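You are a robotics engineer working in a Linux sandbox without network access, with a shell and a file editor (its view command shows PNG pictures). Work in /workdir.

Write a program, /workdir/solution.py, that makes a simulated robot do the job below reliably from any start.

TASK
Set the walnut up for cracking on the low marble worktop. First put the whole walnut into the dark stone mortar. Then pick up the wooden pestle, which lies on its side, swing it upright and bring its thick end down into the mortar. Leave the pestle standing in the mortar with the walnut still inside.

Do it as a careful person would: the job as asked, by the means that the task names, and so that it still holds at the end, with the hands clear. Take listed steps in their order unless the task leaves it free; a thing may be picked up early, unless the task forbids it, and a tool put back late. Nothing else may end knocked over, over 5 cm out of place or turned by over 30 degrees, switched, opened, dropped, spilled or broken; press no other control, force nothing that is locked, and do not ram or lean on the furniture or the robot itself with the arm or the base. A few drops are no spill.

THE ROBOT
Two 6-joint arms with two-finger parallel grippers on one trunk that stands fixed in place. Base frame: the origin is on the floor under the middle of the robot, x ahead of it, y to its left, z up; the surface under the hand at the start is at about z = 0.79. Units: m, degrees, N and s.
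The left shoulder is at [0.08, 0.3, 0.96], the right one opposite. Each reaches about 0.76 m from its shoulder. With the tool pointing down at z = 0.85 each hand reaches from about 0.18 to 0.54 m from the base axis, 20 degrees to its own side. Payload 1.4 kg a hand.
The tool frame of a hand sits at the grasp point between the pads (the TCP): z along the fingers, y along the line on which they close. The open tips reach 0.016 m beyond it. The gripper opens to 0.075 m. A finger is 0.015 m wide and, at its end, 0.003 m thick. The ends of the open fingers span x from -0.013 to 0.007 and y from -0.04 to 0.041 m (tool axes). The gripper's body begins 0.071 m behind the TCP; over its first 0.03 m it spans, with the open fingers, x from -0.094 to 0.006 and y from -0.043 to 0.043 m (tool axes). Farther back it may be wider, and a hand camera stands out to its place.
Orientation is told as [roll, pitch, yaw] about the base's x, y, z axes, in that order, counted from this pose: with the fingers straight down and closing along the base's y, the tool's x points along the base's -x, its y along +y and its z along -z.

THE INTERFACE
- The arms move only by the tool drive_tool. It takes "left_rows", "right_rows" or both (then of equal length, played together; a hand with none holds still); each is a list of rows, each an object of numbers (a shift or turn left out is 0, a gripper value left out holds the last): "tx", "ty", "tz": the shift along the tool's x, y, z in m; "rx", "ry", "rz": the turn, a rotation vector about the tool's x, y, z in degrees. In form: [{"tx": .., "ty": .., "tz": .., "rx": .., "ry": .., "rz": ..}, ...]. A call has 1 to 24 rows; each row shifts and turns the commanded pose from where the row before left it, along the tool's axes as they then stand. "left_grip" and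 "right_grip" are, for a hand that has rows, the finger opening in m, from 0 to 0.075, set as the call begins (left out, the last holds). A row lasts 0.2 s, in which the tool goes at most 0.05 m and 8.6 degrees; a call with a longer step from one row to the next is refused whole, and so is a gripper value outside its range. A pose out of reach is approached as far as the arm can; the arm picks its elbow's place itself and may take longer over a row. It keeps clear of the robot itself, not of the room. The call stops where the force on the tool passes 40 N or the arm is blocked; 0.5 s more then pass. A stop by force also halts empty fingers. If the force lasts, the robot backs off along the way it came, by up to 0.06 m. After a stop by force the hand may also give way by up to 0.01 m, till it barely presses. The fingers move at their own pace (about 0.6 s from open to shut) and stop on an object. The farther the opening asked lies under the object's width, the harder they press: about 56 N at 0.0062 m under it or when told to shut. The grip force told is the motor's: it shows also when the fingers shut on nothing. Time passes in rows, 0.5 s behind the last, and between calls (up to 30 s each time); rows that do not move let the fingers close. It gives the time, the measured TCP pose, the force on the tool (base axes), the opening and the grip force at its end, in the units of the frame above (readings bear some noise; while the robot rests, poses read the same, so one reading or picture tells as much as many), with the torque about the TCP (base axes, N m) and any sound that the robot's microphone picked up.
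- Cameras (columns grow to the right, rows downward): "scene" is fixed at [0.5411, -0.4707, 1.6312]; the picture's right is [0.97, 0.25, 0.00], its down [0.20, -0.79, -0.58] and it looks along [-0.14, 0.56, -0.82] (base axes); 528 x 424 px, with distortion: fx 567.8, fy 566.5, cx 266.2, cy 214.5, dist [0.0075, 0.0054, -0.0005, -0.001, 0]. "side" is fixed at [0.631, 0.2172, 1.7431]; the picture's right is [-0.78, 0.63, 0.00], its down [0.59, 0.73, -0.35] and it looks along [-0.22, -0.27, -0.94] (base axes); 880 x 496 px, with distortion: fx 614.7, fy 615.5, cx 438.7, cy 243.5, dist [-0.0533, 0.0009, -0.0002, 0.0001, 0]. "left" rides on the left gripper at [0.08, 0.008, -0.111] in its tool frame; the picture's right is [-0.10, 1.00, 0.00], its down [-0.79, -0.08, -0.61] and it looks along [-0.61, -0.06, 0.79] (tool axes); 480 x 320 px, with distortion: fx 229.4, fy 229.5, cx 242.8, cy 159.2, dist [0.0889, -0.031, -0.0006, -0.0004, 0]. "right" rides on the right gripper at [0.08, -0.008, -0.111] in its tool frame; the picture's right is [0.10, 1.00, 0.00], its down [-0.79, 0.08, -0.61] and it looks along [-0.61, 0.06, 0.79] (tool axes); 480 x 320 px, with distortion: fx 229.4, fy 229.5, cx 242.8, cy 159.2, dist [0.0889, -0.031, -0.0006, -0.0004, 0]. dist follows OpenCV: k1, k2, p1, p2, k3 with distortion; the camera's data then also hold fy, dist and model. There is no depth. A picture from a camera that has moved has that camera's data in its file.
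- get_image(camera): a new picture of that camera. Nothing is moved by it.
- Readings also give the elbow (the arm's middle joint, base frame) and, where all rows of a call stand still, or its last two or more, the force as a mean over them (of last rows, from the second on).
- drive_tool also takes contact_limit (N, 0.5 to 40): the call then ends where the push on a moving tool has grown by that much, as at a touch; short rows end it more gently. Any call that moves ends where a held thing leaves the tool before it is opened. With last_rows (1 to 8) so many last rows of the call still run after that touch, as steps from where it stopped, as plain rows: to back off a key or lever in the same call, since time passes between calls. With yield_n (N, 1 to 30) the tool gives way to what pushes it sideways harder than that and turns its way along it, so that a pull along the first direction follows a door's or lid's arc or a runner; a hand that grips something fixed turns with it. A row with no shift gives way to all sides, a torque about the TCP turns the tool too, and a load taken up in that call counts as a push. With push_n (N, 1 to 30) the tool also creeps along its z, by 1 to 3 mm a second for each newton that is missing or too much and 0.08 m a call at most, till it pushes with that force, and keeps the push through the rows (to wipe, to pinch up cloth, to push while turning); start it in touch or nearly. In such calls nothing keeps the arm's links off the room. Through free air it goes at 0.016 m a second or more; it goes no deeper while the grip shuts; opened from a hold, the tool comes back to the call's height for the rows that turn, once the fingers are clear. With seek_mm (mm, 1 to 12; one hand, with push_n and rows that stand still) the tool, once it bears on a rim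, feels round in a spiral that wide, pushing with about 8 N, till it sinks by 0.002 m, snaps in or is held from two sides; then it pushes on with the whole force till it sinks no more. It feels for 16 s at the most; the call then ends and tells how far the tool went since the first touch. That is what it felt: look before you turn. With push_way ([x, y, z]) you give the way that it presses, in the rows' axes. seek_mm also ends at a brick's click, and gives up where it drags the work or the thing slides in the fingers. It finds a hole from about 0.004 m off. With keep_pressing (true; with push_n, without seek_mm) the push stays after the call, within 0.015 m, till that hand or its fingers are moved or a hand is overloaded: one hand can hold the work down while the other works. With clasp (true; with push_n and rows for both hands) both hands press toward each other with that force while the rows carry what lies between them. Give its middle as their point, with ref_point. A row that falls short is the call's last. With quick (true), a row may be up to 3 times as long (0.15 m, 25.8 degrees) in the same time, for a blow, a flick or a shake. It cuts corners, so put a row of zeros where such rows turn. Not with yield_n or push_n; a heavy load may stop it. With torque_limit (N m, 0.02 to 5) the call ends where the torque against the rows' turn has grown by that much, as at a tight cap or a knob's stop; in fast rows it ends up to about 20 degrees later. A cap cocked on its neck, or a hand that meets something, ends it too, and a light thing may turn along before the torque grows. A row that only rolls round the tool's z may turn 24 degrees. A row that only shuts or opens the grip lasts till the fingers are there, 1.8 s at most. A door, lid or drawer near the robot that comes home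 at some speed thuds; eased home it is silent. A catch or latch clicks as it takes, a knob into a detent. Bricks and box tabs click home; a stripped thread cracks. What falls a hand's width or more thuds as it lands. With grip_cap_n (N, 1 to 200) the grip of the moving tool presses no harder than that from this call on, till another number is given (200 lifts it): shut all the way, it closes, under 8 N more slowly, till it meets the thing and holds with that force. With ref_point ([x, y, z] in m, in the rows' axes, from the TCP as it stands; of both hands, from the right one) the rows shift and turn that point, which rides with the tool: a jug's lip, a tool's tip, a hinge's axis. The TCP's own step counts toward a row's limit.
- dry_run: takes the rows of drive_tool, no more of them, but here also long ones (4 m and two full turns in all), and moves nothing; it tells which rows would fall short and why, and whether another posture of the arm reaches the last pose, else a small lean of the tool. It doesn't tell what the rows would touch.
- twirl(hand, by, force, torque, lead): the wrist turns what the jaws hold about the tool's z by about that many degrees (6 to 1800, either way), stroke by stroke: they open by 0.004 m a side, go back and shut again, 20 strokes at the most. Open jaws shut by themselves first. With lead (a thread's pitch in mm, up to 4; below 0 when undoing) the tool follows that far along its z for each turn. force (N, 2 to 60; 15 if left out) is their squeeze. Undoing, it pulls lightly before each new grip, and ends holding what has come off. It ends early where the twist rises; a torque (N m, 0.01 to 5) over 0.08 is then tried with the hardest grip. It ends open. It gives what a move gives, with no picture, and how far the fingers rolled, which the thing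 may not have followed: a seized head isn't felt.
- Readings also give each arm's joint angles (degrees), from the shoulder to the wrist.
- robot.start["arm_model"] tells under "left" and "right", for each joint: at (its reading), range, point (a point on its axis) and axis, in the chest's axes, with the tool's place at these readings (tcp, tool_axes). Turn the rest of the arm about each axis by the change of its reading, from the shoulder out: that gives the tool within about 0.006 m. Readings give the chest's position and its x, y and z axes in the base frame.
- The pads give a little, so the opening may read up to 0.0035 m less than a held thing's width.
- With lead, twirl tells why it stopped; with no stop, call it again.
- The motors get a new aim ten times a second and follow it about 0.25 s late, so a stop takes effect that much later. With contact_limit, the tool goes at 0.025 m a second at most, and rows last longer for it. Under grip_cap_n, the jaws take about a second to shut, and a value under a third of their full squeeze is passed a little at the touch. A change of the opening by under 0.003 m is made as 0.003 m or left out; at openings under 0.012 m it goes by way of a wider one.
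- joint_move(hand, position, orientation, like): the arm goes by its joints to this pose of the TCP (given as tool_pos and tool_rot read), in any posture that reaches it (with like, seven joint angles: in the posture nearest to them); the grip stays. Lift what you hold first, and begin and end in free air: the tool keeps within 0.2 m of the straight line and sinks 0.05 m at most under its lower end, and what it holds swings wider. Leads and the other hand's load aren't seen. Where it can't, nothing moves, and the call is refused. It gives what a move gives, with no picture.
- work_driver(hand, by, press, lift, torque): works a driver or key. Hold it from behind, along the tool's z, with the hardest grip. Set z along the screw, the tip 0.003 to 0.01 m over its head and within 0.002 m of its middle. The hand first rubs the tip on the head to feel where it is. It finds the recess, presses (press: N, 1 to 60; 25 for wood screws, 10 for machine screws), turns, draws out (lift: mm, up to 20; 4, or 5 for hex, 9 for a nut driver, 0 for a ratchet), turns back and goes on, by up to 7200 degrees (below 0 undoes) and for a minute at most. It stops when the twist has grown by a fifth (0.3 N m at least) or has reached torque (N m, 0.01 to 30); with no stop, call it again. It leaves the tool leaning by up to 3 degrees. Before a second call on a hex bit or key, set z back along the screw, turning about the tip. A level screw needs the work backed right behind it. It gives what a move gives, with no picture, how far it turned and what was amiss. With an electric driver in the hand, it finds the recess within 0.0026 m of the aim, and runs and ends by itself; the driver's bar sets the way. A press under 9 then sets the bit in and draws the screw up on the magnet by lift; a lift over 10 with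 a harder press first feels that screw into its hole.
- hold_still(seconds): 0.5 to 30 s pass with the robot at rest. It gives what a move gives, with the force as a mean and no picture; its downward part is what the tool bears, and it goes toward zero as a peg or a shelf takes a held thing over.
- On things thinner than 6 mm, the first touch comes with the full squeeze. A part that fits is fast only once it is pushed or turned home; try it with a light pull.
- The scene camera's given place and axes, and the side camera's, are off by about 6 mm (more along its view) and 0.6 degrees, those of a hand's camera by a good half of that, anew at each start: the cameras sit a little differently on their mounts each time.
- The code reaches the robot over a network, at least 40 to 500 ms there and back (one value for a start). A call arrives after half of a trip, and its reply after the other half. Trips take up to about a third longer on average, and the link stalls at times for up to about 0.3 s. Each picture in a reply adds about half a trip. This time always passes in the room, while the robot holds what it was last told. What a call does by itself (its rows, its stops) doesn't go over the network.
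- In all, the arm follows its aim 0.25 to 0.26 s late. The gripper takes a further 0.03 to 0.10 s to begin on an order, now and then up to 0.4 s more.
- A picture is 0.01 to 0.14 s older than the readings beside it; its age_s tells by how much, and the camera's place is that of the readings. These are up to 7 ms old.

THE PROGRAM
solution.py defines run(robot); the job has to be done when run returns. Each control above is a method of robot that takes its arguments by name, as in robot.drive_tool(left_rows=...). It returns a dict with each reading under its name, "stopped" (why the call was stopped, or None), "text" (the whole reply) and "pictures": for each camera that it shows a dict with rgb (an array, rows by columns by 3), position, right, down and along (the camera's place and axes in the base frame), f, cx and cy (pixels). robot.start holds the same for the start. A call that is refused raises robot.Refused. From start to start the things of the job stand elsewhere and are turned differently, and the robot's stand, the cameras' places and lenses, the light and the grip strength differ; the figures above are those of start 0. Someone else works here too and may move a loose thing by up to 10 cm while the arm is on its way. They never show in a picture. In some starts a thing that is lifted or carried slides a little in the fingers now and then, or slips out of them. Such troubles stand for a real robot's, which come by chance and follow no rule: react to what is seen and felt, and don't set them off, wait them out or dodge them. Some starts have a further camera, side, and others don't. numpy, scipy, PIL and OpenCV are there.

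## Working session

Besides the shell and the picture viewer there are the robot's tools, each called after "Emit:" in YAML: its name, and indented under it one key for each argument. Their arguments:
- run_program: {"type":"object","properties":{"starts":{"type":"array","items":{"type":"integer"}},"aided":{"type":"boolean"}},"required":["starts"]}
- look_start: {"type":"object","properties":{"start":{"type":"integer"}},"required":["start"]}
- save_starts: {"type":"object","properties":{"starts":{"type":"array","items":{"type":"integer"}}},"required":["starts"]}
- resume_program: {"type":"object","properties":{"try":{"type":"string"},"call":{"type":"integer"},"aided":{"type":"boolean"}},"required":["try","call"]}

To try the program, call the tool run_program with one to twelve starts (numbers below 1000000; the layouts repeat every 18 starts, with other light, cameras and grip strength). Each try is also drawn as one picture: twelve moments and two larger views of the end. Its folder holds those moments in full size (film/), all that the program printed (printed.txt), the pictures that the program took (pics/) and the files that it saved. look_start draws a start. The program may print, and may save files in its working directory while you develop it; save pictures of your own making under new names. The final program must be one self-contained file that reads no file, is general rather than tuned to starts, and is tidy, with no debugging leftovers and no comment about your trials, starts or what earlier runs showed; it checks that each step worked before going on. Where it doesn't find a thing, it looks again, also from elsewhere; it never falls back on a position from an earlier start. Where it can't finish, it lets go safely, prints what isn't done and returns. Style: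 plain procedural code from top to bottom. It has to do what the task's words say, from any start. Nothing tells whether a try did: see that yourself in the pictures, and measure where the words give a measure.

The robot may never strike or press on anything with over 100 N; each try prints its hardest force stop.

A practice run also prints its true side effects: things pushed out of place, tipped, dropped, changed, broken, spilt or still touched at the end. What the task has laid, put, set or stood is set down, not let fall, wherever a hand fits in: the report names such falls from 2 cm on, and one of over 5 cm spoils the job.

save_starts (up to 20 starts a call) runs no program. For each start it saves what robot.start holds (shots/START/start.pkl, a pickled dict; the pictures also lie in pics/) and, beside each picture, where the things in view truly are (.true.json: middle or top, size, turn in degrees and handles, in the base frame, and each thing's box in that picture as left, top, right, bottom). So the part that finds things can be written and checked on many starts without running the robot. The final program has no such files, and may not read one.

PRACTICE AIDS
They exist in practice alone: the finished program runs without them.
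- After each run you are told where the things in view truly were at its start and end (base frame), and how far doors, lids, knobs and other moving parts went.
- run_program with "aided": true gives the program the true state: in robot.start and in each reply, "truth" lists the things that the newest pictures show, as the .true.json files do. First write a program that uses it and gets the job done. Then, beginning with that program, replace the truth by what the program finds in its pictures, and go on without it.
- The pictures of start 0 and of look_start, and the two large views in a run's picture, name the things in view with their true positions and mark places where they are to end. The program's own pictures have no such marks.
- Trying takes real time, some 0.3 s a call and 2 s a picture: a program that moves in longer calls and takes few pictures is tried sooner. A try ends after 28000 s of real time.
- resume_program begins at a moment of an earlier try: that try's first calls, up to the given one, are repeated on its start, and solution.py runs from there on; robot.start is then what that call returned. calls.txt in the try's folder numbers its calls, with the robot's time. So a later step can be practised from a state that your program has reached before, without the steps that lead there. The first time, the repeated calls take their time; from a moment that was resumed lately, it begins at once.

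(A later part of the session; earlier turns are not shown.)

```bash
cd /workdir && cat src/b_vision.py
```

```text
# ---------------------------------------------------------------- seeing

CELL = 0.004
GRID_X, GRID_Y = np.meshgrid(np.arange(0.20, 1.0, CELL), np.arange(-0.66, 0.52, CELL), indexing="ij")


def project(view, points):
    """Pixels of points, and their distance along the camera's view."""
    q = (np.asarray(points, float) - view.position) @ view.axes.T
    depth = np.maximum(q[..., 2], 1e-3)
    x, y = np.clip(q[..., 0] / depth, -1.6, 1.6), np.clip(q[..., 1] / depth, -1.6, 1.6)
    k1, k2, p1, p2, k3 = view.dist
    r2 = x * x + y * y
    near = np.minimum(r2, 2.0)
    gain = 1 + near * (k1 + near * (k2 + near * k3))
    u = x * gain + 2 * p1 * x * y + p2 * (r2 + 2 * x * x)
    v = y * gain + p1 * (r2 + 2 * y * y) + 2 * p2 * x * y
    return np.stack([view.f * u + view.cx, view.fy * v + view.cy], -1), q[..., 2]


def sample(image, pixels, outside=0.0):
    return map_coordinates(image, [pixels[..., 1], pixels[..., 0]], order=1, cval=outside)


def from_above(view, image, height):
    """A picture redrawn on the grid of the level plane at this height over the worktop."""
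    pixels, depth = project(view, np.stack([GRID_X, GRID_Y, np.full_like(GRID_X, TOP + height)], -1))
    return (sample(image, pixels) * (depth > 0.02)).astype(np.float32)


def fill_hull(mask, pixels):
    cv2.fillConvexPoly(mask, cv2.convexHull(np.round(pixels.reshape(-1, 2) * 8).astype(np.int32)), 1, shift=3)


def hide_robot(job, view):
    """Mark the pixels that the robot itself may cover."""
    hidden = np.zeros(view.rgb.shape[:2], np.uint8)
    for hand in HANDS:
        if hand == view.camera:
            pos, axes = tool_pose(job, hand)
            gap = finger_gap(job, hand)
            parts = [[finger_section(z, gap, side) for z in ends]
                     for side in (-1, 1) for ends in ((0.016, -0.025), (-0.025, -0.057))]
            parts.append([finger_section(z, gap, side) for side in (-1, 1) for z in (-0.054, -0.075)])
            for part in parts:
                fill_hull(hidden, project(view, pos + np.reshape(part, (-1, 3)) @ axes.T)[0])
            hidden = cv2.dilate(hidden, np.ones((7, 7), np.uint8))
        else:
            middles, radii = robot_balls(job, hand)
            pixels, depth = project(view, middles)
            for pixel, distance, radius in zip(pixels, depth, radii):
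                if distance > 0.08:
                    cv2.circle(hidden, (int(pixel[0]), int(pixel[1])), int(view.f * (0.8 * radius + 0.011) / distance), 1, -1)
    view.free = (1 - hidden).astype(np.float32)


def make_view(job, camera, picture):
    """A picture with its camera's data and maps of what is brown, dark or bare marble."""
    view = SimpleNamespace(
        camera=camera, rgb=np.asarray(picture["rgb"], np.float32), position=np.array(picture["position"], float),
        axes=np.array([picture["right"], picture["down"], picture["along"]], float),
        f=picture["f"], fy=picture.get("fy", picture["f"]), cx=picture["cx"], cy=picture["cy"],
        dist=np.r_[picture.get("dist", []), np.zeros(5)][:5], pivot=None, mortar=None)
    if camera in HANDS:
        view.pivot, axes = tool_pose(job, camera)
        view.position += axes @ job.camera_shift[camera]
    hide_robot(job, view)

    # The marble is grey: its colour gives the white balance and the level of light.
    smooth = cv2.GaussianBlur(view.rgb, (0, 0), 1.0)
    pixels, depth = project(view, np.stack([GRID_X, GRID_Y, np.full_like(GRID_X, TOP)], -1))
    worktop = (GRID_X > 0.39) & (GRID_X < 0.95) & (GRID_Y < 0.42) & (depth > 0.02) & (sample(view.free, pixels) > 0.99)
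    columns, rows = np.round(pixels[worktop]).astype(int).T
    colours = smooth[rows, columns] if len(rows) > 50 else smooth.reshape(-1, 3)[::7]
    marble = np.median(colours[colours.sum(1) >= np.percentile(colours.sum(1), 40)], axis=0) + 1e-3
    red, green, blue = np.moveaxis(smooth / marble, -1, 0)
    view.balanced = cv2.GaussianBlur(view.rgb, (0, 0), 0.7) / marble
    view.light = (red + green + blue) / 3
    redness = (red - green) / (3 * view.light + 0.12)
    warmth = (red - blue) / (3 * view.light + 0.12)
    view.red = np.clip((redness - 0.10) / 0.04, 0, 1)
    view.brown = np.clip((redness - 0.042) / 0.03, 0, 1) * np.clip((warmth - 0.08) / 0.05, 0, 1)
    view.dark = np.clip((0.56 - view.light) / 0.2, 0, 1) * (1 - view.brown)
    view.marble = np.clip((0.11 - np.abs(warmth)) / 0.05, 0, 1) * np.clip((view.light - 0.22) / 0.12, 0, 1)
    if camera not in HANDS:
        job.bare |= from_above(view, view.marble * view.free, 0.0) > 0.7
    return view


def look(job, camera):
    return make_view(job, camera, job.robot.get_image(camera=camera)["pictures"][camera])


def silhouette(view, thing):
    mask = np.zeros(view.free.shape, np.uint8)
    pixels, depth = project(view, surface_rings(thing, 24))
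    for k in range(len(pixels) - 1):
        if depth[k:k + 2].min() > 0.01:
            fill_hull(mask, pixels[k:k + 2])
    return mask


def covered(view, things, margin=1):
    """The pixels that these things cover, widened by a square of so many pixels."""
    mask = sum((silhouette(view, thing) for thing in things), np.zeros(view.free.shape, np.uint8))
    return cv2.dilate(mask, np.ones((margin, margin), np.uint8)) > 0


def outline_points(view, thing):
    """Points of a thing's surface that make its outline in the picture, with the outward normals there."""
    rings = surface_rings(thing, 72 if thing.name == "mortar" else 36)
    pixels, depth = project(view, rings)
    if depth.min() < 0.015:
        keep = depth.min(1) > 0.015
        rings, pixels = rings[keep], pixels[keep]
    if len(rings) < 2:
        return np.zeros((0, 3)), np.zeros((0, 2)), np.zeros((0, 2))
    flat = pixels.reshape(-1, 2)
    zoom = 480 / np.ptp(flat, axis=0).max()
    corner = flat.min(0) - 4 / zoom
    canvas = np.zeros((492, 492), np.uint8)
    for k in range(len(pixels) - 1):
        fill_hull(canvas, (pixels[k:k + 2] - corner) * zoom)
    contour = max(cv2.findContours(canvas, cv2.RETR_EXTERNAL, cv2.CHAIN_APPROX_NONE)[0], key=len)[:, 0] / zoom + corner
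    tangent = unit(np.roll(contour, -8, 0) - np.roll(contour, 8, 0))
    step = max(1, len(contour) // 140)
    contour, normals = contour[::step], np.c_[-tangent[::step, 1], tangent[::step, 0]]
    return rings.reshape(-1, 3)[cKDTree(flat).query(contour)[1]], contour, normals


def find_edges(view, name, contour, normals, reach, free):
    """Along each normal, the offset of the best edge from the thing's colour to its background."""
    offsets = np.linspace(-reach - 1, reach + 1, int(min(4 * reach + 5, 61)))
    spots = contour[:, None] + offsets[:, None] * normals[:, None]
    red, green, blue = np.moveaxis(view.balanced, -1, 0)
    features = {"mortar": [(green + blue) / 2], "walnut": [blue - 0.6 * red],
                "pestle": [blue - 0.6 * red - 0.12 * view.brown, 0.6 * (blue - red) - 0.06 * view.brown]}[name]
    across = max(1.0, offsets[1] - offsets[0]) * normals[:, None]
    rise = np.max([sample(feature, spots + across, np.nan) - sample(feature, spots - across, np.nan) for feature in features], 0)
    inner = sample(view.brown, spots - 2.5 * across)
    rise = rise * (1 - inner if name == "mortar" else 0.25 + 0.75 * inner)
    usable = np.isfinite(rise) & (sample(free, spots + 2 * across) > 0.99) & (sample(free, spots - 2 * across) > 0.99)
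    rise = np.where(usable, rise, 0.0)
    best = np.clip((rise * np.exp(-0.3 * (offsets / reach) ** 2)).argmax(1), 1, len(offsets) - 2)
    before, peak, after = (rise[np.arange(len(best)), best + k] for k in (-1, 0, 1))
    between = np.clip(0.5 * (before - after) / np.minimum(before - 2 * peak + after, -1e-6), -0.5, 0.5)
    visible = usable[:, len(offsets) // 2]
    return offsets[best] + between * (offsets[1] - offsets[0]), np.clip(peak / 0.06, 0, 1) * visible, visible


def measure_outline(view, free, thing, search):
    """Compare a thing's outline with the picture, seeking the edges so far from it."""
    points, contour, normals = outline_points(view, thing)
    per_metre = view.f / max(np.linalg.norm(thing.middle - view.position), 0.05)
    close = max(1.2, 0.0015 * per_metre)
    reach = max(2 * close, search * per_metre)
    offset, strength, visible = find_edges(view, thing.name, contour, normals, reach, free)
    return SimpleNamespace(view=view, free=free, points=points, contour=contour, normals=normals, per_metre=per_metre,
                           offset=offset, strength=strength, visible=visible,
                           close=np.full(len(points), close), reach=np.full(len(points), reach))


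def rate_fit(thing, outlines):
    """Note how much of a fitted thing is seen, lies on edges, has its colour and has marble round it."""
    agree, visible, apart, coloured, area = [], [], [], 0, 0
    for outline in outlines:
        view = outline.view
        agree += list(outline.strength * (np.abs(outline.offset) < outline.close))
        visible += list(outline.visible)
        rim = outline.contour + outline.normals * max(3.0, 0.005 * outline.per_metre)
        apart += list(sample(view.marble, rim) * outline.visible)
        mask = silhouette(view, thing)
        margin = np.ones((2 * int(0.008 * outline.per_metre) + 1,) * 2, np.uint8)
        inside, around = mask * outline.free, (cv2.dilate(mask, margin) - mask) * outline.free
        coloured += (inside * (1 - view.brown if thing.name == "mortar" else view.brown)).sum()
        area += inside.sum() + (thing.name != "mortar") * (around * view.brown).sum()
    thing.seen = sum(visible) / max(len(visible), 1)
    thing.quality = sum(agree) / max(sum(visible), 0.3 * len(visible), 1)
    thing.filled = coloured / max(area, 1)
    thing.apart = sum(apart) / max(sum(visible), 1)


def fit_outline(views, guess, shift_spread, turn_spread, search, cover=(), pivot=None):
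    """Move a thing's model until its outline lies on the pictures' edges.

    The spreads tell how far it may be shifted and turned, as 3 x 3 matrices whose columns are
    one standard deviation each.  It tilts about the pivot, if one is given, or else about its middle.
    """
    masks = [view.free * ~covered(view, cover, 5) for view in views]
    spread = np.zeros((6, 6))
    spread[:3, :3], spread[3:, 3:] = shift_spread, np.radians(turn_spread)

    def placed(state):
        change = spread @ state
        middle = guess.middle + change[:3]
        if pivot is not None:
            middle = pivot + Rotation.from_rotvec(change[3:] * [1, 1, 0]).apply(middle - pivot)
        return middle, Rotation.from_rotvec(change[3:])

    state = np.zeros(6)
    for share in (1, 1, 0.6, 0.4, 0.2, 0.1, 0, 0):
        middle, rotation = placed(state)
        thing = thing_at(guess.name, middle, rotation.apply(guess.axis))
        outlines = [measure_outline(view, free, thing, share * search) for view, free in zip(views, masks)]
        offset, strength, close, reach = (np.concatenate([getattr(outline, name) for outline in outlines])
                                          for name in ("offset", "strength", "close", "reach"))
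        slopes = []
        for nudge in np.eye(6) * 0.01:
            moved, turned = placed(state + nudge)
            change = (turned * rotation.inv()).as_matrix()
            slopes.append(np.concatenate([
                ((project(o.view, moved + (o.points - middle) @ change.T)[0] - project(o.view, o.points)[0]) * o.normals).sum(1)
                for o in outlines]) / 0.01)
        slopes, step = np.array(slopes).T, np.zeros(6)
        for scale in (reach, reach / 2, reach / 3, reach / 4):
            weight = strength / (1 + ((offset - slopes @ step) / scale) ** 2) ** 2 / (2 * np.maximum(close, reach / 4)) ** 2
            step = np.linalg.solve(slopes.T @ (slopes * weight[:, None]) + np.eye(6), slopes.T @ (weight * offset) - state)
        state = state + step
    rate_fit(thing, outlines)
    thing.strain = np.linalg.norm(state)  #dev
    return thing


def fit_resting(view, guess, search, cover=()):
    """Fit a thing that stands on the worktop; a hand's camera may be tilted from where it is read."""
    tilt = 0.3 if view.pivot is None else 3.0
    yaw = {"mortar": 0.01, "pestle": 15.0, "walnut": 60.0}[guess.name]
    return fit_outline([view], guess, np.diag([0.03, 0.03, 0.004]), np.diag([tilt, tilt, yaw]), search, cover, view.pivot)


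def aligned(views, mortar):
    """The views that show the mortar, their cameras set right by where it is known to stand."""
    result = []
    for view in views:
        seen = view.mortar if view.camera in HANDS else mortar.sightings.get(view.camera)
        if seen is not None:
            view = SimpleNamespace(**vars(view))
            rotation = Rotation.align_vectors([UP], [seen.axis])[0].as_matrix()
            view.position, view.axes = mortar.middle + rotation @ (view.position - seen.middle), view.axes @ rotation.T
            result.append(view)
    return result


def share_under(evidence, free, kernel):
    """How much of a template's visible part shows the evidence, at every cell of the grid."""
    kernel = kernel.astype(np.float32) / kernel.sum()
    seen = cv2.filter2D(free, -1, kernel, borderType=cv2.BORDER_CONSTANT)
    return cv2.filter2D(evidence, -1, kernel, borderType=cv2.BORDER_CONSTANT) / np.maximum(seen, 0.5)


def candidates(view, name, allowed, cover):
    """The places on the worktop where the colours best match a thing's template."""
    free = view.free * ~covered(view, cover)
    dx, dy = np.mgrid[-30:31, -30:31] * CELL
    radius = np.hypot(dx, dy)
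    colour = (view.dark if name == "mortar" else view.brown) * free
    if name == "mortar":
        layers = [(from_above(view, colour, h), from_above(view, free, h), r) for h, r in MORTAR[[0, 4, 6]]]
        scores = [sum(share_under(e, f, radius < r) - share_under(e, f, np.abs(radius - r - 0.014) < 0.008)
                      for e, f, r in layers) / 2]
        yaws = [0.0]
    else:
        evidence, seen = from_above(view, colour, 0.016), from_above(view, free, 0.016)
        if name == "walnut":
            templates, yaws = [(radius < 0.014, np.abs(radius - 0.032) < 0.007)], [0.0]
        else:
            templates, yaws = [], np.arange(0, 180, 7.5)
            for c, s, _ in heading(yaws):
                off = np.hypot(np.maximum(np.abs(c * dx + s * dy) - 0.083, 0), c * dy - s * dx)
                templates.append((off < 0.011, np.abs(off - 0.029) < 0.007))
        scores = [share_under(evidence, seen, core) - 1.5 * share_under(evidence, seen, halo) for core, halo in templates]
    scores = np.array(scores)
    best, found = np.where(allowed, scores.max(0), 0), []
    while len(found) < 4 and best.max() > 0.2:
        cell = np.unravel_index(best.argmax(), best.shape)
        found.append((GRID_X[cell], GRID_Y[cell], yaws[scores[:, cell[0], cell[1]].argmax()]))
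        best[np.hypot(GRID_X - GRID_X[cell], GRID_Y - GRID_Y[cell]) < 0.04] = 0
    return found


def certainty(fit):
    return fit.quality * fit.filled ** 2 * fit.apart * fit.seen ** 0.5


def find_in_view(view, name, near=None, within=0.2, cover=()):
    """Find a thing that rests on the worktop in one picture; None if it does not show."""
    allowed = (GRID_X > 0.27) & (GRID_X < 0.92) & (GRID_Y > -0.58) & (GRID_Y < 0.45)
    if near is not None:
        allowed &= np.hypot(GRID_X - near[0], GRID_Y - near[1]) < within
    fits = []
    for x, y, yaw in candidates(view, name, allowed, cover):
        for flip in {"mortar": (0,), "walnut": (0, 90), "pestle": (0, 180)}[name]:
            fit = fit_resting(view, resting(name, x, y, yaw + flip), 0.012 if name == "walnut" else 0.02, cover)
            DEBUG_FITS.append(fit)  #dev
            if fit.quality > 0.45 and fit.seen > 0.3 and fit.filled > 0.6 and fit.apart > 0.45:
                fits.append(fit)
    return max(fits, key=certainty, default=None)
DEBUG_FITS=[]  #dev


def find_walnut_in_mortar(view, mortar, cover=()):
    """The walnut on the mortar's floor, seen through its opening; None if it does not show."""
    opening = np.zeros(view.free.shape, np.uint8)
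    ring = along_axis(mortar, MORTAR[-1, 0]) + 0.053 * heading(np.arange(0, 360, 10))
    fill_hull(opening, project(view, ring)[0])
    rows, columns = np.nonzero(opening * view.free * ~covered(view, cover, 5))
    x, y = combinations(*[np.arange(-0.021, 0.022, 0.003)] * 2)
    places = np.c_[x, y, np.zeros_like(x)][np.hypot(x, y) < 0.022] + along_axis(mortar, FLOOR - TOP + REST_HEIGHT["walnut"])
    pixels, depth = project(view, places)
    radius = 0.016 * view.f / depth
    disc = np.hypot(columns - pixels[:, :1], rows - pixels[:, 1:]) < radius[:, None]
    red = view.red[rows, columns]
    shared = disc @ red
    overlap = shared / np.maximum(disc.sum(1) + red.sum() - shared, 1)
    best = overlap.argmax()
    walnut = thing_at("walnut", places[best], heading(0.0))
    walnut.quality, walnut.seen = overlap[best], shared[best] / (np.pi * radius[best] ** 2)
    return walnut if walnut.quality > 0.35 and walnut.seen > 0.08 else None


def poses_in_mortar():
    """Ways in which the pestle can rest in the mortar or across its rim: its thick end, from the floor's middle, and its axis."""
    side, lean, aside = combinations(range(0, 360, 6), range(2, 60, 3), (-0.012, 0, 0.012))
    height = np.interp(lean, (38, 58), (0, 0.04))
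    ahead = np.minimum(0.055 - 0.012 / np.cos(np.radians(lean)) - (RIM - FLOOR - height) * np.tan(np.radians(lean)), 0.02)
    across = combinations(range(0, 360, 10), [90], np.arange(-0.04, 0.041, 0.01), [RIM - FLOOR + 0.014], np.arange(-0.13, -0.04, 0.015))
    side, lean, aside, height, ahead = np.c_[[side, lean, aside, height, ahead], across]
    return ahead[:, None] * heading(side) + aside[:, None] * heading(side + 90) + height[:, None] * UP, leaning(lean, heading(side))


def find_pestle_in_mortar(views, mortar):
    """The pestle as it rests in or on the mortar; None if it does not show there.

    It has to show both above the rim and against the mortar itself.
    """
    foot, axis = poses_in_mortar()
    foot = foot + (FLOOR - TOP - MIDDLE["mortar"]) * UP
    line = foot[:, None] + np.linspace(0.02, 0.187, 14)[:, None] * axis[:, None]
    below_rim = np.maximum(MORTAR[-1, 0] - MIDDLE["mortar"] - line[..., 2], 0)
    evidence, weight = np.zeros((2, 2, len(foot)))
    for view in views:
        ray = unit(mortar.middle - view.position)
        across = unit(np.cross(axis, ray))[:, None]
        beyond = line[:, -1:] + 0.008 * axis[:, None] + 0.014 * np.cross(ray, across)
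        halo = np.concatenate([line[:, -5::2] + 0.021 * across, line[:, -5::2] - 0.021 * across, beyond, beyond], 1)
        middle, left, right, halo = (project(view, mortar.middle + points)[0]
                                     for points in (line, line + 0.006 * across, line - 0.006 * across, halo))
        at_rim = line + below_rim[..., None] * ray / ray[2]
        shows = ((below_rim == 0) | (np.linalg.norm(at_rim[..., :2], axis=-1) < 0.05)) * sample(view.free, middle)
        wood = view.brown * (1 - 0.7 * view.red) * np.clip((view.light - 0.1) / 0.1, 0, 1)
        parts = ((wood, below_rim == 0), (view.brown, sample(silhouette(view, mortar).astype(np.float32), middle)))
        for part, (colour, counted) in enumerate(parts):
            colour = cv2.GaussianBlur(colour, (0, 0), 1.0)
            match = (sample(colour, left) + sample(colour, right)) / 2 - 0.6 * sample(colour, halo).mean(1, keepdims=True)
            evidence[part] += (match * shows * counted).sum(1)
            weight[part] += (shows * counted).sum(1)
    score = evidence / np.maximum(weight, [[5], [2]])
    best = (score[0] + 0.5 * score[1] + 0.15 * axis[:, 2] + 0.01 * evidence.sum(0) / max(len(views), 1)).argmax()
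    pestle = thing_at("pestle", mortar.middle + foot[best] + MIDDLE["pestle"] * axis[best], axis[best])
    pestle.quality, pestle.in_mortar = score[:, best].min(), True
    SHOW("standing? %s" % score[:, best].round(2), pestle)  #dev
    return pestle if pestle.quality > 0.55 else None


def finger_outline(gap):
    """Points on the fingers' edges as the hand's camera sees them, and the edges' directions, in tool axes."""
    points, directions = [], []
    for side in (-1, 1):
        corners = (FINGER_EDGE + [0, gap / 2, 0]) * [1, side, 1]
        for a, b, count in zip(corners[:-1], corners[1:], (8, 12, 5, 6, 10)):
            points += [a + (b - a) * (k + 0.5) / count for k in range(count)]
            directions += [unit(b - a) * side] * count
    return np.array(points), np.array(directions)


def calibrate_camera(job, view):
    """Find how far a hand's camera sits from its given place, from where the fingers show."""
    pos, axes = tool_pose(job, view.camera)
    points, directions = finger_outline(finger_gap(job, view.camera))
    points = pos + points @ axes.T
    tangents = unit(project(view, points + 0.001 * directions @ axes.T)[0] - project(view, points)[0])
    normals = np.c_[-tangents[:, 1], tangents[:, 0]]
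    light = np.log(view.balanced.mean(-1) + 0.05)
    shift = np.zeros(3)
    for step, count, blur in ((0.0012, 11, 1.5), (0.0005, 4, 0.8), (0.0002, 3, 0.4)):
        smooth = cv2.GaussianBlur(light, (0, 0), blur)
        steps = np.arange(-count, count + 1) * step
        shifts = shift + combinations(steps, steps, 2.2 * steps).T @ view.axes
        pixels = project(view, points - shifts[:, None])[0]
        rise = sample(smooth, pixels + blur * 2 * normals) - sample(smooth, pixels - blur * 2 * normals)
        scores = np.tanh(np.maximum(rise, -0.5 * rise) / 0.4).mean(1)
        shift = shifts[scores.argmax()]
    return axes.T @ shift, scores.max()
```

```bash
cd /workdir && cat src/c_plan.py src/d_move.py
```

```text
# ---------------------------------------------------------------- choosing poses

def room_around(job, points, ignore=(), worktop=True):
    """Distance from points to the worktop, its surroundings and the things on it."""
    x, y, z = np.moveaxis(points, -1, 0)
    room = np.minimum(np.maximum(0.41 - y, z - TOP - 0.13), np.minimum(0.95 - x, np.maximum(x - 0.13, z - 1.0)))
    if worktop:
        room = np.minimum(room, z - TOP)
    for name, thing in job.things.items():
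        if name in ignore:
            continue
        if name == "mortar":
            room = np.minimum(room, mortar_distance(thing, points))
        elif name == "pestle":
            room = np.minimum(room, pestle_distance(thing, points))
        else:
            room = np.minimum(room, np.linalg.norm(points - thing.middle, axis=-1) - MIDDLE["walnut"])
    return room


def hand_room(job, hand, pos, axes, gap, ignore=(), tips_may_touch=False):
    """The least room that the hand and its arm have in each of these poses."""
    points, radii = hand_balls(hand, gap)
    placed = pos[..., None, :] + points @ np.swapaxes(axes, -1, -2)
    room = room_around(job, placed, ignore, worktop=False) - radii
    above = placed[..., 2] - TOP - radii
    room = np.minimum(room, np.where(tips_may_touch & (points[:, 2] > -0.035), 1.0, above)).min(-1)
    _, _, links, link_radii = forward(job.arms[hand], inverse(job.arms[hand], pos, axes)[0])
    room = np.minimum(room, (room_around(job, links[..., 7:, :], ignore) - link_radii[7:]).min(-1))
    idle, idle_radii = robot_balls(job, other(hand))
    mine = np.concatenate([links, placed[..., ::3, :]], -2)
    apart = cKDTree(idle).query(mine)
    return np.minimum(room, (apart[0] - idle_radii[apart[1]] - np.r_[link_radii, radii[::3]]).min(-1) - 0.015)


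def spare_reach(job, hand, pos, axes):
    return inverse(job.arms[hand], pos, axes)[1]


def bearing(job, hand, point):
    x, y = (point - job.arms[hand].base)[:2]
    return np.degrees(np.arctan2(y, x))


def raised(job, hand, pos, axes, height):
    """Poses lifted by the shoulder alone, which keeps them within reach."""
    joints = inverse(job.arms[hand], pos, axes)[0]
    joints[..., 1] -= np.degrees(height / np.linalg.norm(pos - job.arms[hand].base, axis=-1))
    return forward(job.arms[hand], joints)[:2]


def plan_view(job, hand, point, distance, slant=(0, 90)):
    """A pose above the mortar's height from which the hand's camera sees this point, its view so far off the vertical."""
    steep = slant[1] < 45
    swing, pitch, far, roll, side = combinations((-30, -15, 0, 15, 30), range(0, 71, 5), distance + np.array([0, 0.03, 0.06, 0.1]),
                                                 (0, -60, 60, -105, 105) if steep else (0,), (0, -0.45, 0.45) if steep else (0,))
    axes = aim(bearing(job, hand, point) + swing, pitch, roll)
    ray = np.einsum("nij,nj->ni", axes, unit(np.c_[np.full_like(side, -0.38), side, np.full_like(side, 0.92)]))
    pos = point - far[:, None] * ray - axes @ [0.08, 0, -0.111]
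    cost = pitch + np.abs(swing) + np.abs(roll) / 2 + 20 * np.abs(side) + 300 * far
    off_vertical = np.degrees(np.arccos(-ray[:, 2]))
    good = (spare_reach(job, hand, pos, axes) > 6) & (pos[:, 2] > RIM + 0.03) & (off_vertical >= slant[0]) & (off_vertical < slant[1])
    pos, axes, cost = pos[good], axes[good], cost[good]
    good = hand_room(job, hand, pos, axes, OPEN) > (0.06 if other(hand) in job.loads else 0.025)
    if not good.any():
        raise Trouble("the %s hand finds no place to look from" % hand)
    best = np.where(good, cost, np.inf).argmin()
    return pos[best], axes[best]


def grasp_position(point, axes):
    """Where the tool goes to take this point of a thing between its pads, the tips clear of the worktop."""
    tips = np.array(finger_section(0.015, 0.05, 1) + finger_section(0.015, 0.05, -1))
    pos = point - axes @ PAD
    lowest = pos[..., 2] + (tips @ np.swapaxes(axes, -1, -2))[..., 2].min(-1)
    short = np.maximum(point[..., 2] - 0.0125 - lowest, 0) * (point[..., 2] < TOP + 0.04)
    return pos - (short / np.maximum(-axes[..., 2, 2], 0.5))[..., None] * axes[..., 2]


def approach_way(axes):
    """The way along which the open hand backs off from a grasp: rearwards and up, between its fingers' planes."""
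    return unit(UP - axes[..., 1] * axes[..., 2:, 1] - axes[..., 2])


def rate_grasps(job, hand, name, points, axes):
    """Score grasps by their reach and their room on the way in; those that are not possible get minus infinity."""
    pos = grasp_position(points, axes)
    spare, room = np.inf, np.inf
    for back in (0.0, 0.025, 0.05):
        there = pos + back * approach_way(axes)
        spare = np.minimum(spare, spare_reach(job, hand, there, axes))
        room = np.minimum(room, hand_room(job, hand, there, axes, OPENING[name], ignore=(name,), tips_may_touch=True))
    return np.where((spare > 3) & (room > 0.004), np.minimum(spare, 12) / 12 + np.minimum(room, 0.025) / 0.012, -np.inf)


def plan_walnut_grasp(job, hand):
    """The best grasp of the walnut, as (score, place on the walnut, tool axes)."""
    walnut = job.things["walnut"]
    swing, pitch, roll = combinations(range(-90, 91, 15), range(0, 61, 5), range(-90, 91, 15))
    axes = aim(bearing(job, hand, walnut.middle) + swing, pitch, roll)
    axes = axes[(np.abs(axes[:, 2, 1]) < 0.14) & (axes[:, 2, 0] < 0.3)]
    score = rate_grasps(job, hand, "walnut", walnut.middle, axes)
    twist = np.abs(inverse(job.arms[hand], walnut.middle, axes)[0][:, 4:]).sum(-1)
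    score -= 2.0 * (1 + axes[:, 2, 2]) + 3 * np.abs(axes[:, 2, 1]) + twist / 300 + 0.2 * np.abs(axes[:, :, 1] @ walnut.axis)
    return score.max(), MIDDLE["walnut"], axes[score.argmax()]


def plan_walnut_release(job, hand, grip):
    """How the walnut, held at grip in the tool, gets deepest into the mortar.

    Gives its height there, and the tool's place over the rim, its place at the end and its axes.
    """
    mortar = job.things["mortar"]
    azimuth = bearing(job, hand, mortar.middle)
    pitch, ahead, height = combinations(range(15, 86, 5), np.arange(-0.025, 0.021, 0.005), np.arange(FLOOR + 0.02, RIM, 0.004))
    axes = aim(azimuth, pitch)
    walnut = np.c_[np.tile(mortar.middle[:2], (len(pitch), 1)), height] + ahead[:, None] * heading(azimuth)
    pos, way = walnut - axes @ grip, approach_way(axes)
    over = pos + way * ((RIM + 0.04 - height) / way[:, 2])[:, None]
    room = hand_room(job, hand, pos, axes, 0.042)
    spare = np.minimum(spare_reach(job, hand, pos, axes), spare_reach(job, hand, over, axes))
    good = (mortar_distance(mortar, walnut) > 0.022) & (spare > 3) & (room > 0.008)
    best = np.where(good, height - 0.7 * np.minimum(room, 0.014) + 0.2 * np.abs(ahead), np.inf).argmin()
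    DBG[:] = [float(x) for x in (pitch[best], ahead[best].round(3), room[best].round(3))]  #dev
    return height[best] if good.any() else np.inf, over[best], pos[best], axes[best]


def holding(load, foot, axis, fingers):
    """Tool poses that hold a load with its lower end at foot and along axis, the fingers pointing as near as may be."""
    ahead = unit(UP - load.axis * load.axis[2])
    own = np.stack([load.axis, ahead, np.cross(load.axis, ahead)], -1)
    fingers = unit(fingers - axis * (fingers * axis).sum(-1, keepdims=True))
    axis = np.broadcast_to(axis, fingers.shape)
    axes = np.stack([axis, fingers, np.cross(axis, fingers)], -1) @ own.T
    return foot - axes @ along_axis(load, 0.0), axes


def pestle_in_hand(place, tilt):
    """The pestle in tool axes, held at this place with the fingers tilted towards its thin end."""
    axis = leaning(90.0 - tilt, heading(180.0))
    return thing_at("pestle", PAD - (place - MIDDLE["pestle"]) * axis, axis)


def stand_pose(job, load, azimuth, side, stage):
    """The tool's pose at a stage of the pestle's way in, the fingers towards azimuth and the foot towards side."""
    offset, height, lean = stage
    foot = np.r_[job.things["mortar"].middle[:2], FLOOR + height] + offset * heading(side)
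    return holding(load, foot, leaning(lean, heading(side)), heading(azimuth))


def plan_stand(job, hand, load, avoid=np.zeros(3)):
    """How best to stand the held pestle in the mortar, its foot away from avoid: (score, azimuth, side)."""
    towards = bearing(job, hand, job.things["mortar"].middle)
    swing, side = combinations(range(-60, 61, 15), range(-180, 180, 30))
    poses = [stand_pose(job, load, towards + swing, towards + side, stage) for stage in (OVER, AT_WALL, DOWN, LEANED)]
    pos, axes = poses[-1]
    spare, room = np.inf, np.inf
    for pos, axes in poses + [(pos + 0.06 * approach_way(axes), axes)]:
        spare = np.minimum(spare, spare_reach(job, hand, pos, axes))
        room = np.minimum(room, hand_room(job, hand, pos, axes, 0.05, ignore=("pestle", "walnut")))
    score = np.minimum(spare, 20) / 16 + np.minimum(room, 0.025) / 0.012 - np.abs(swing) / 150 - heading(towards + side) @ avoid
    score = np.where((spare > 3) & (room > 0.004), score + 0.2 * np.abs(heading(side - swing)[:, 1]), -np.inf)
    best = score.argmax()
    DBG[:] = [float(x) for x in (swing[best], side[best], spare[best].round(), room[best].round(3))]  #dev
    return score[best], towards + swing[best], towards + side[best]


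def pestle_grasps(job, hand, places):
    """The possible grasps of the pestle, the best first, as (score, place on the pestle, tool axes)."""
    pestle = job.things["pestle"]
    if pestle.in_mortar:
        place, tilt, swing = combinations(places, range(-30, 31, 10), range(-60, 61, 20))
        fingers = heading(bearing(job, hand, pestle.middle) + swing)
        axes = np.array([holding(pestle_in_hand(*hold), pestle.middle, pestle.axis, way)[1] for *hold, way in zip(place, tilt, fingers)])
    else:
        place, flip, tilt = combinations(places, (0, 180), range(-10, 51, 5))
        axes = aim(np.degrees(np.arctan2(pestle.axis[1], pestle.axis[0])) + flip, tilt)
    score = rate_grasps(job, hand, "pestle", along_axis(pestle, place), axes) - np.abs(tilt) / 60
    return [(score[k], place[k], axes[k]) for k in np.argsort(-score) if score[k] > -np.inf]


def plan_pestle_grasp(job, hand):
    """The grasp from which the pestle is best stood in the mortar, as (score, place on the pestle, tool axes)."""
    pestle, best = job.things["pestle"], (-np.inf, None, None)
    for score, place, axes in pestle_grasps(job, hand, (0.14, 0.16) if pestle.in_mortar else (WAIST, 0.14))[:16]:
        load = in_tool(pestle, grasp_position(along_axis(pestle, place), axes), axes)
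        score += plan_stand(job, hand, load)[0] - 15 * (place - WAIST)
        if score > best[0]:
            best = (score, place, axes)
    return best


def plan_rest(job, hand, load, taker):
    """The tool's pose for laying its load on bare worktop, where the taker can grasp it from straight above."""
    x, y, yaw = combinations(np.arange(0.42, 0.59, 0.02), np.arange(-0.22, 0.35, 0.02), range(-180, 180, 15))
    place = WAIST if load.name == "pestle" else MIDDLE["walnut"]
    point = np.c_[x, y, np.full_like(x, TOP + 0.0155)]
    axis = unit(heading(yaw) - 0.03 * UP)
    line = point[:, None] + (np.linspace(0, 2 * MIDDLE[load.name], 8) - place)[:, None] * axis[:, None]
    pos, axes = holding(load, line[:, 0], axis, -UP)
    good = (line[..., 0].min(1) > 0.40) & (room_around(job, line, worktop=False).min(1) > 0.05)
    good &= (spare_reach(job, hand, pos, axes) > 3) & (spare_reach(job, taker, point, aim(yaw, 20)) > 3)
    point, yaw, line, pos, axes = point[good], yaw[good], line[good], pos[good], axes[good]
    bare = cv2.blur(job.bare.astype(np.float32), (21, 21))
    cells = (line[..., 1::-1] - [GRID_Y[0, 0], GRID_X[0, 0]]) / CELL
    again = np.max([rate_grasps(job, taker, load.name, point, aim(yaw, tilt)) - (tilt + 5) / 20 for tilt in (-5, 3, 20)], 0)
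    here, here_axes = tool_pose(job, hand)
    score = rate_grasps(job, hand, load.name, pos + axes @ PAD, axes) + again + 2 * sample(bare, cells).min(1)
    score -= 2 * np.linalg.norm(pos - here, axis=-1) + 0.3 * (1 - axes[:, :, 1] @ here_axes[:, 1])
    if not np.isfinite(score).any():
        raise Trouble("there is no free place for the %s" % load.name)
    best = score.argmax()
    DBG[:] = [point[best].round(2).tolist(), float(yaw[best]), again[best].round(2), sample(bare, cells).min(1)[best].round(2)]  #dev
    return pos[best], axes[best]
DBG = []  #dev


# ---------------------------------------------------------------- moving

def rows_through(pos, axes, poses, step, swing):
    """Rows that lead the tool from a pose through the given poses."""
    rows = []
    for next_pos, next_axes in poses:
        rotation = Rotation.from_matrix(axes.T @ next_axes).as_rotvec(degrees=True)
        count = int(max(1, np.ceil(np.linalg.norm(next_pos - pos) / step), np.ceil(np.linalg.norm(rotation) / swing)))
        for _ in range(count):
            values = np.r_[axes.T @ (next_pos - pos) / count, rotation / count]
            rows.append(dict(zip(("tx", "ty", "tz", "rx", "ry", "rz"), map(float, values))))
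            axes = axes @ Rotation.from_rotvec(rotation / count, degrees=True).as_matrix()
        pos = next_pos
    return rows


def drive(job, hand, rows, **options):
    """Play rows with one hand, and check that nothing stopped it and that it still has its load."""
    for first in range(0, len(rows), 24):
        job.reading = job.robot.drive_tool(**{hand + "_rows": rows[first:first + 24]}, **options)
        TRACE(job, hand, rows[first:first + 24], options)  #dev
        if hand in job.loads and finger_gap(job, hand) < 0.012:
            raise Trouble("the %s slipped out of the %s hand" % (job.loads.pop(hand).name, hand))
        if job.reading["stopped"]:
            raise Trouble("the %s hand was stopped (%s)" % (hand, job.reading["stopped"]))


def move(job, hand, pos, axes, step=0.01):
    """Move the tool straight to a pose."""
    drive(job, hand, rows_through(*tool_pose(job, hand), [(pos, axes)], step, 4.0))


def settle(job, hand, pos, axes, within):
    """Make up for what the soft joints have left undone of a move in free air."""
    for _ in range(2):
        here, here_axes = tool_pose(job, hand)
        if np.linalg.norm(here - pos) > within or Rotation.from_matrix(here_axes.T @ axes).magnitude() > 0.05:
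            move(job, hand, pos, axes)


def press_down(job, hand, rows, shift=np.zeros(3)):
    """Sink until the load bears lightly on something, and slide it by shift meanwhile."""
    pos, axes = tool_pose(job, hand)
    slide = rows_through(pos, axes, [(pos + shift, axes)], 0.0015, 1.0)
    drive(job, hand, slide + [{}] * (rows - len(slide)), push_n=3, push_way=list(map(float, axes.T @ -UP)))


def set_fingers(job, hand, gap, force=200):
    drive(job, hand, [{}] * 4, **{hand + "_grip": float(np.clip(gap, 0, OPEN))}, grip_cap_n=force)


def path_room(job, hand, joints):
    """At each point of a path, the room that the hand, its arm and its load have, and their height over the worktop."""
    pos, axes, _, _ = forward(job.arms[hand], joints)
    room = hand_room(job, hand, pos, axes, finger_gap(job, hand))
    points, radii = hand_balls(hand, finger_gap(job, hand))
    if hand in job.loads:
        load = job.loads[hand]
        line = along_axis(load, np.linspace(0.015, 2 * MIDDLE[load.name] - 0.015, 9))
        room = np.minimum(room, (room_around(job, pos[:, None] + line @ np.swapaxes(axes, 1, 2)) - 0.018).min(-1))
        points, radii = np.vstack([points, line]), np.r_[radii, np.full(len(line), 0.018)]
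    return room, pos[:, 2] + (axes[:, 2] @ points.T - radii).min(-1) - TOP


def travel(job, hand, pos, axes):
    """Go to a pose by way of the joints, over whatever stands between."""
    arm = job.arms[hand]
    here, here_axes = tool_pose(job, hand)
    start, goal = inverse(arm, here, here_axes)[0], inverse(arm, pos, axes)[0]
    start[1:] = np.clip(start[1:], arm.ranges[:, 0] + 2, arm.ranges[:, 1] - 2)
    end_room, end_height = path_room(job, hand, np.array([start, goal]))
    options = []
    for lifts in sorted(itertools.product((0, 4, 9, 16, 26), repeat=2), key=sum):
        corners = [start, start - [0, lifts[0], 0, 0, 0, 0], goal - [0, lifts[1], 0, 0, 0, 0], goal]
        path = [start]
        for a, b in zip(corners[:-1], corners[1:]):
            count = 4 * int(np.ceil(np.max(np.abs(b - a) / [3, 3, 4, 5, 5, 6])))
            path += [a + (b - a) * (k + 1) / count for k in range(count)]
        places, turns, _, _ = forward(arm, np.array(path))
        room, height = path_room(job, hand, np.array(path))
        away = np.linalg.norm(places[:, None] - [here, pos], axis=-1)
        tight = np.max(np.minimum((end_room + 0.15 * away).min(1), 0.03) - 0.004 - room)
        low = np.max(np.minimum((end_height + 0.4 * away).min(1), RIM + 0.015 - TOP) - 0.01 - height)
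        options.append((max(tight, 0) + 0.2 * max(low, 0), tight, list(zip(places[4::4], turns[4::4]))))
        if options[-1][0] == 0:
            break
    _, tight, poses = min(options, key=lambda option: option[0])
    NOTE("  travel", len(options), round(tight, 3), end_room.round(3))  #dev
    if tight > 0.02:
        raise Trouble("there is no free way for the %s hand" % hand)
    drive(job, hand, rows_through(here, here_axes, poses, 0.045, 8.0))
    settle(job, hand, pos, axes, within=0.012)


def park(job, hand):
    """Take a hand out of the way and out of the cameras' view of the work."""
    pos, axes = job.homes[hand]
    if np.linalg.norm(tool_pose(job, hand)[0] - pos) > 0.1:
        travel(job, hand, *raised(job, hand, pos, axes, 0.06))
```

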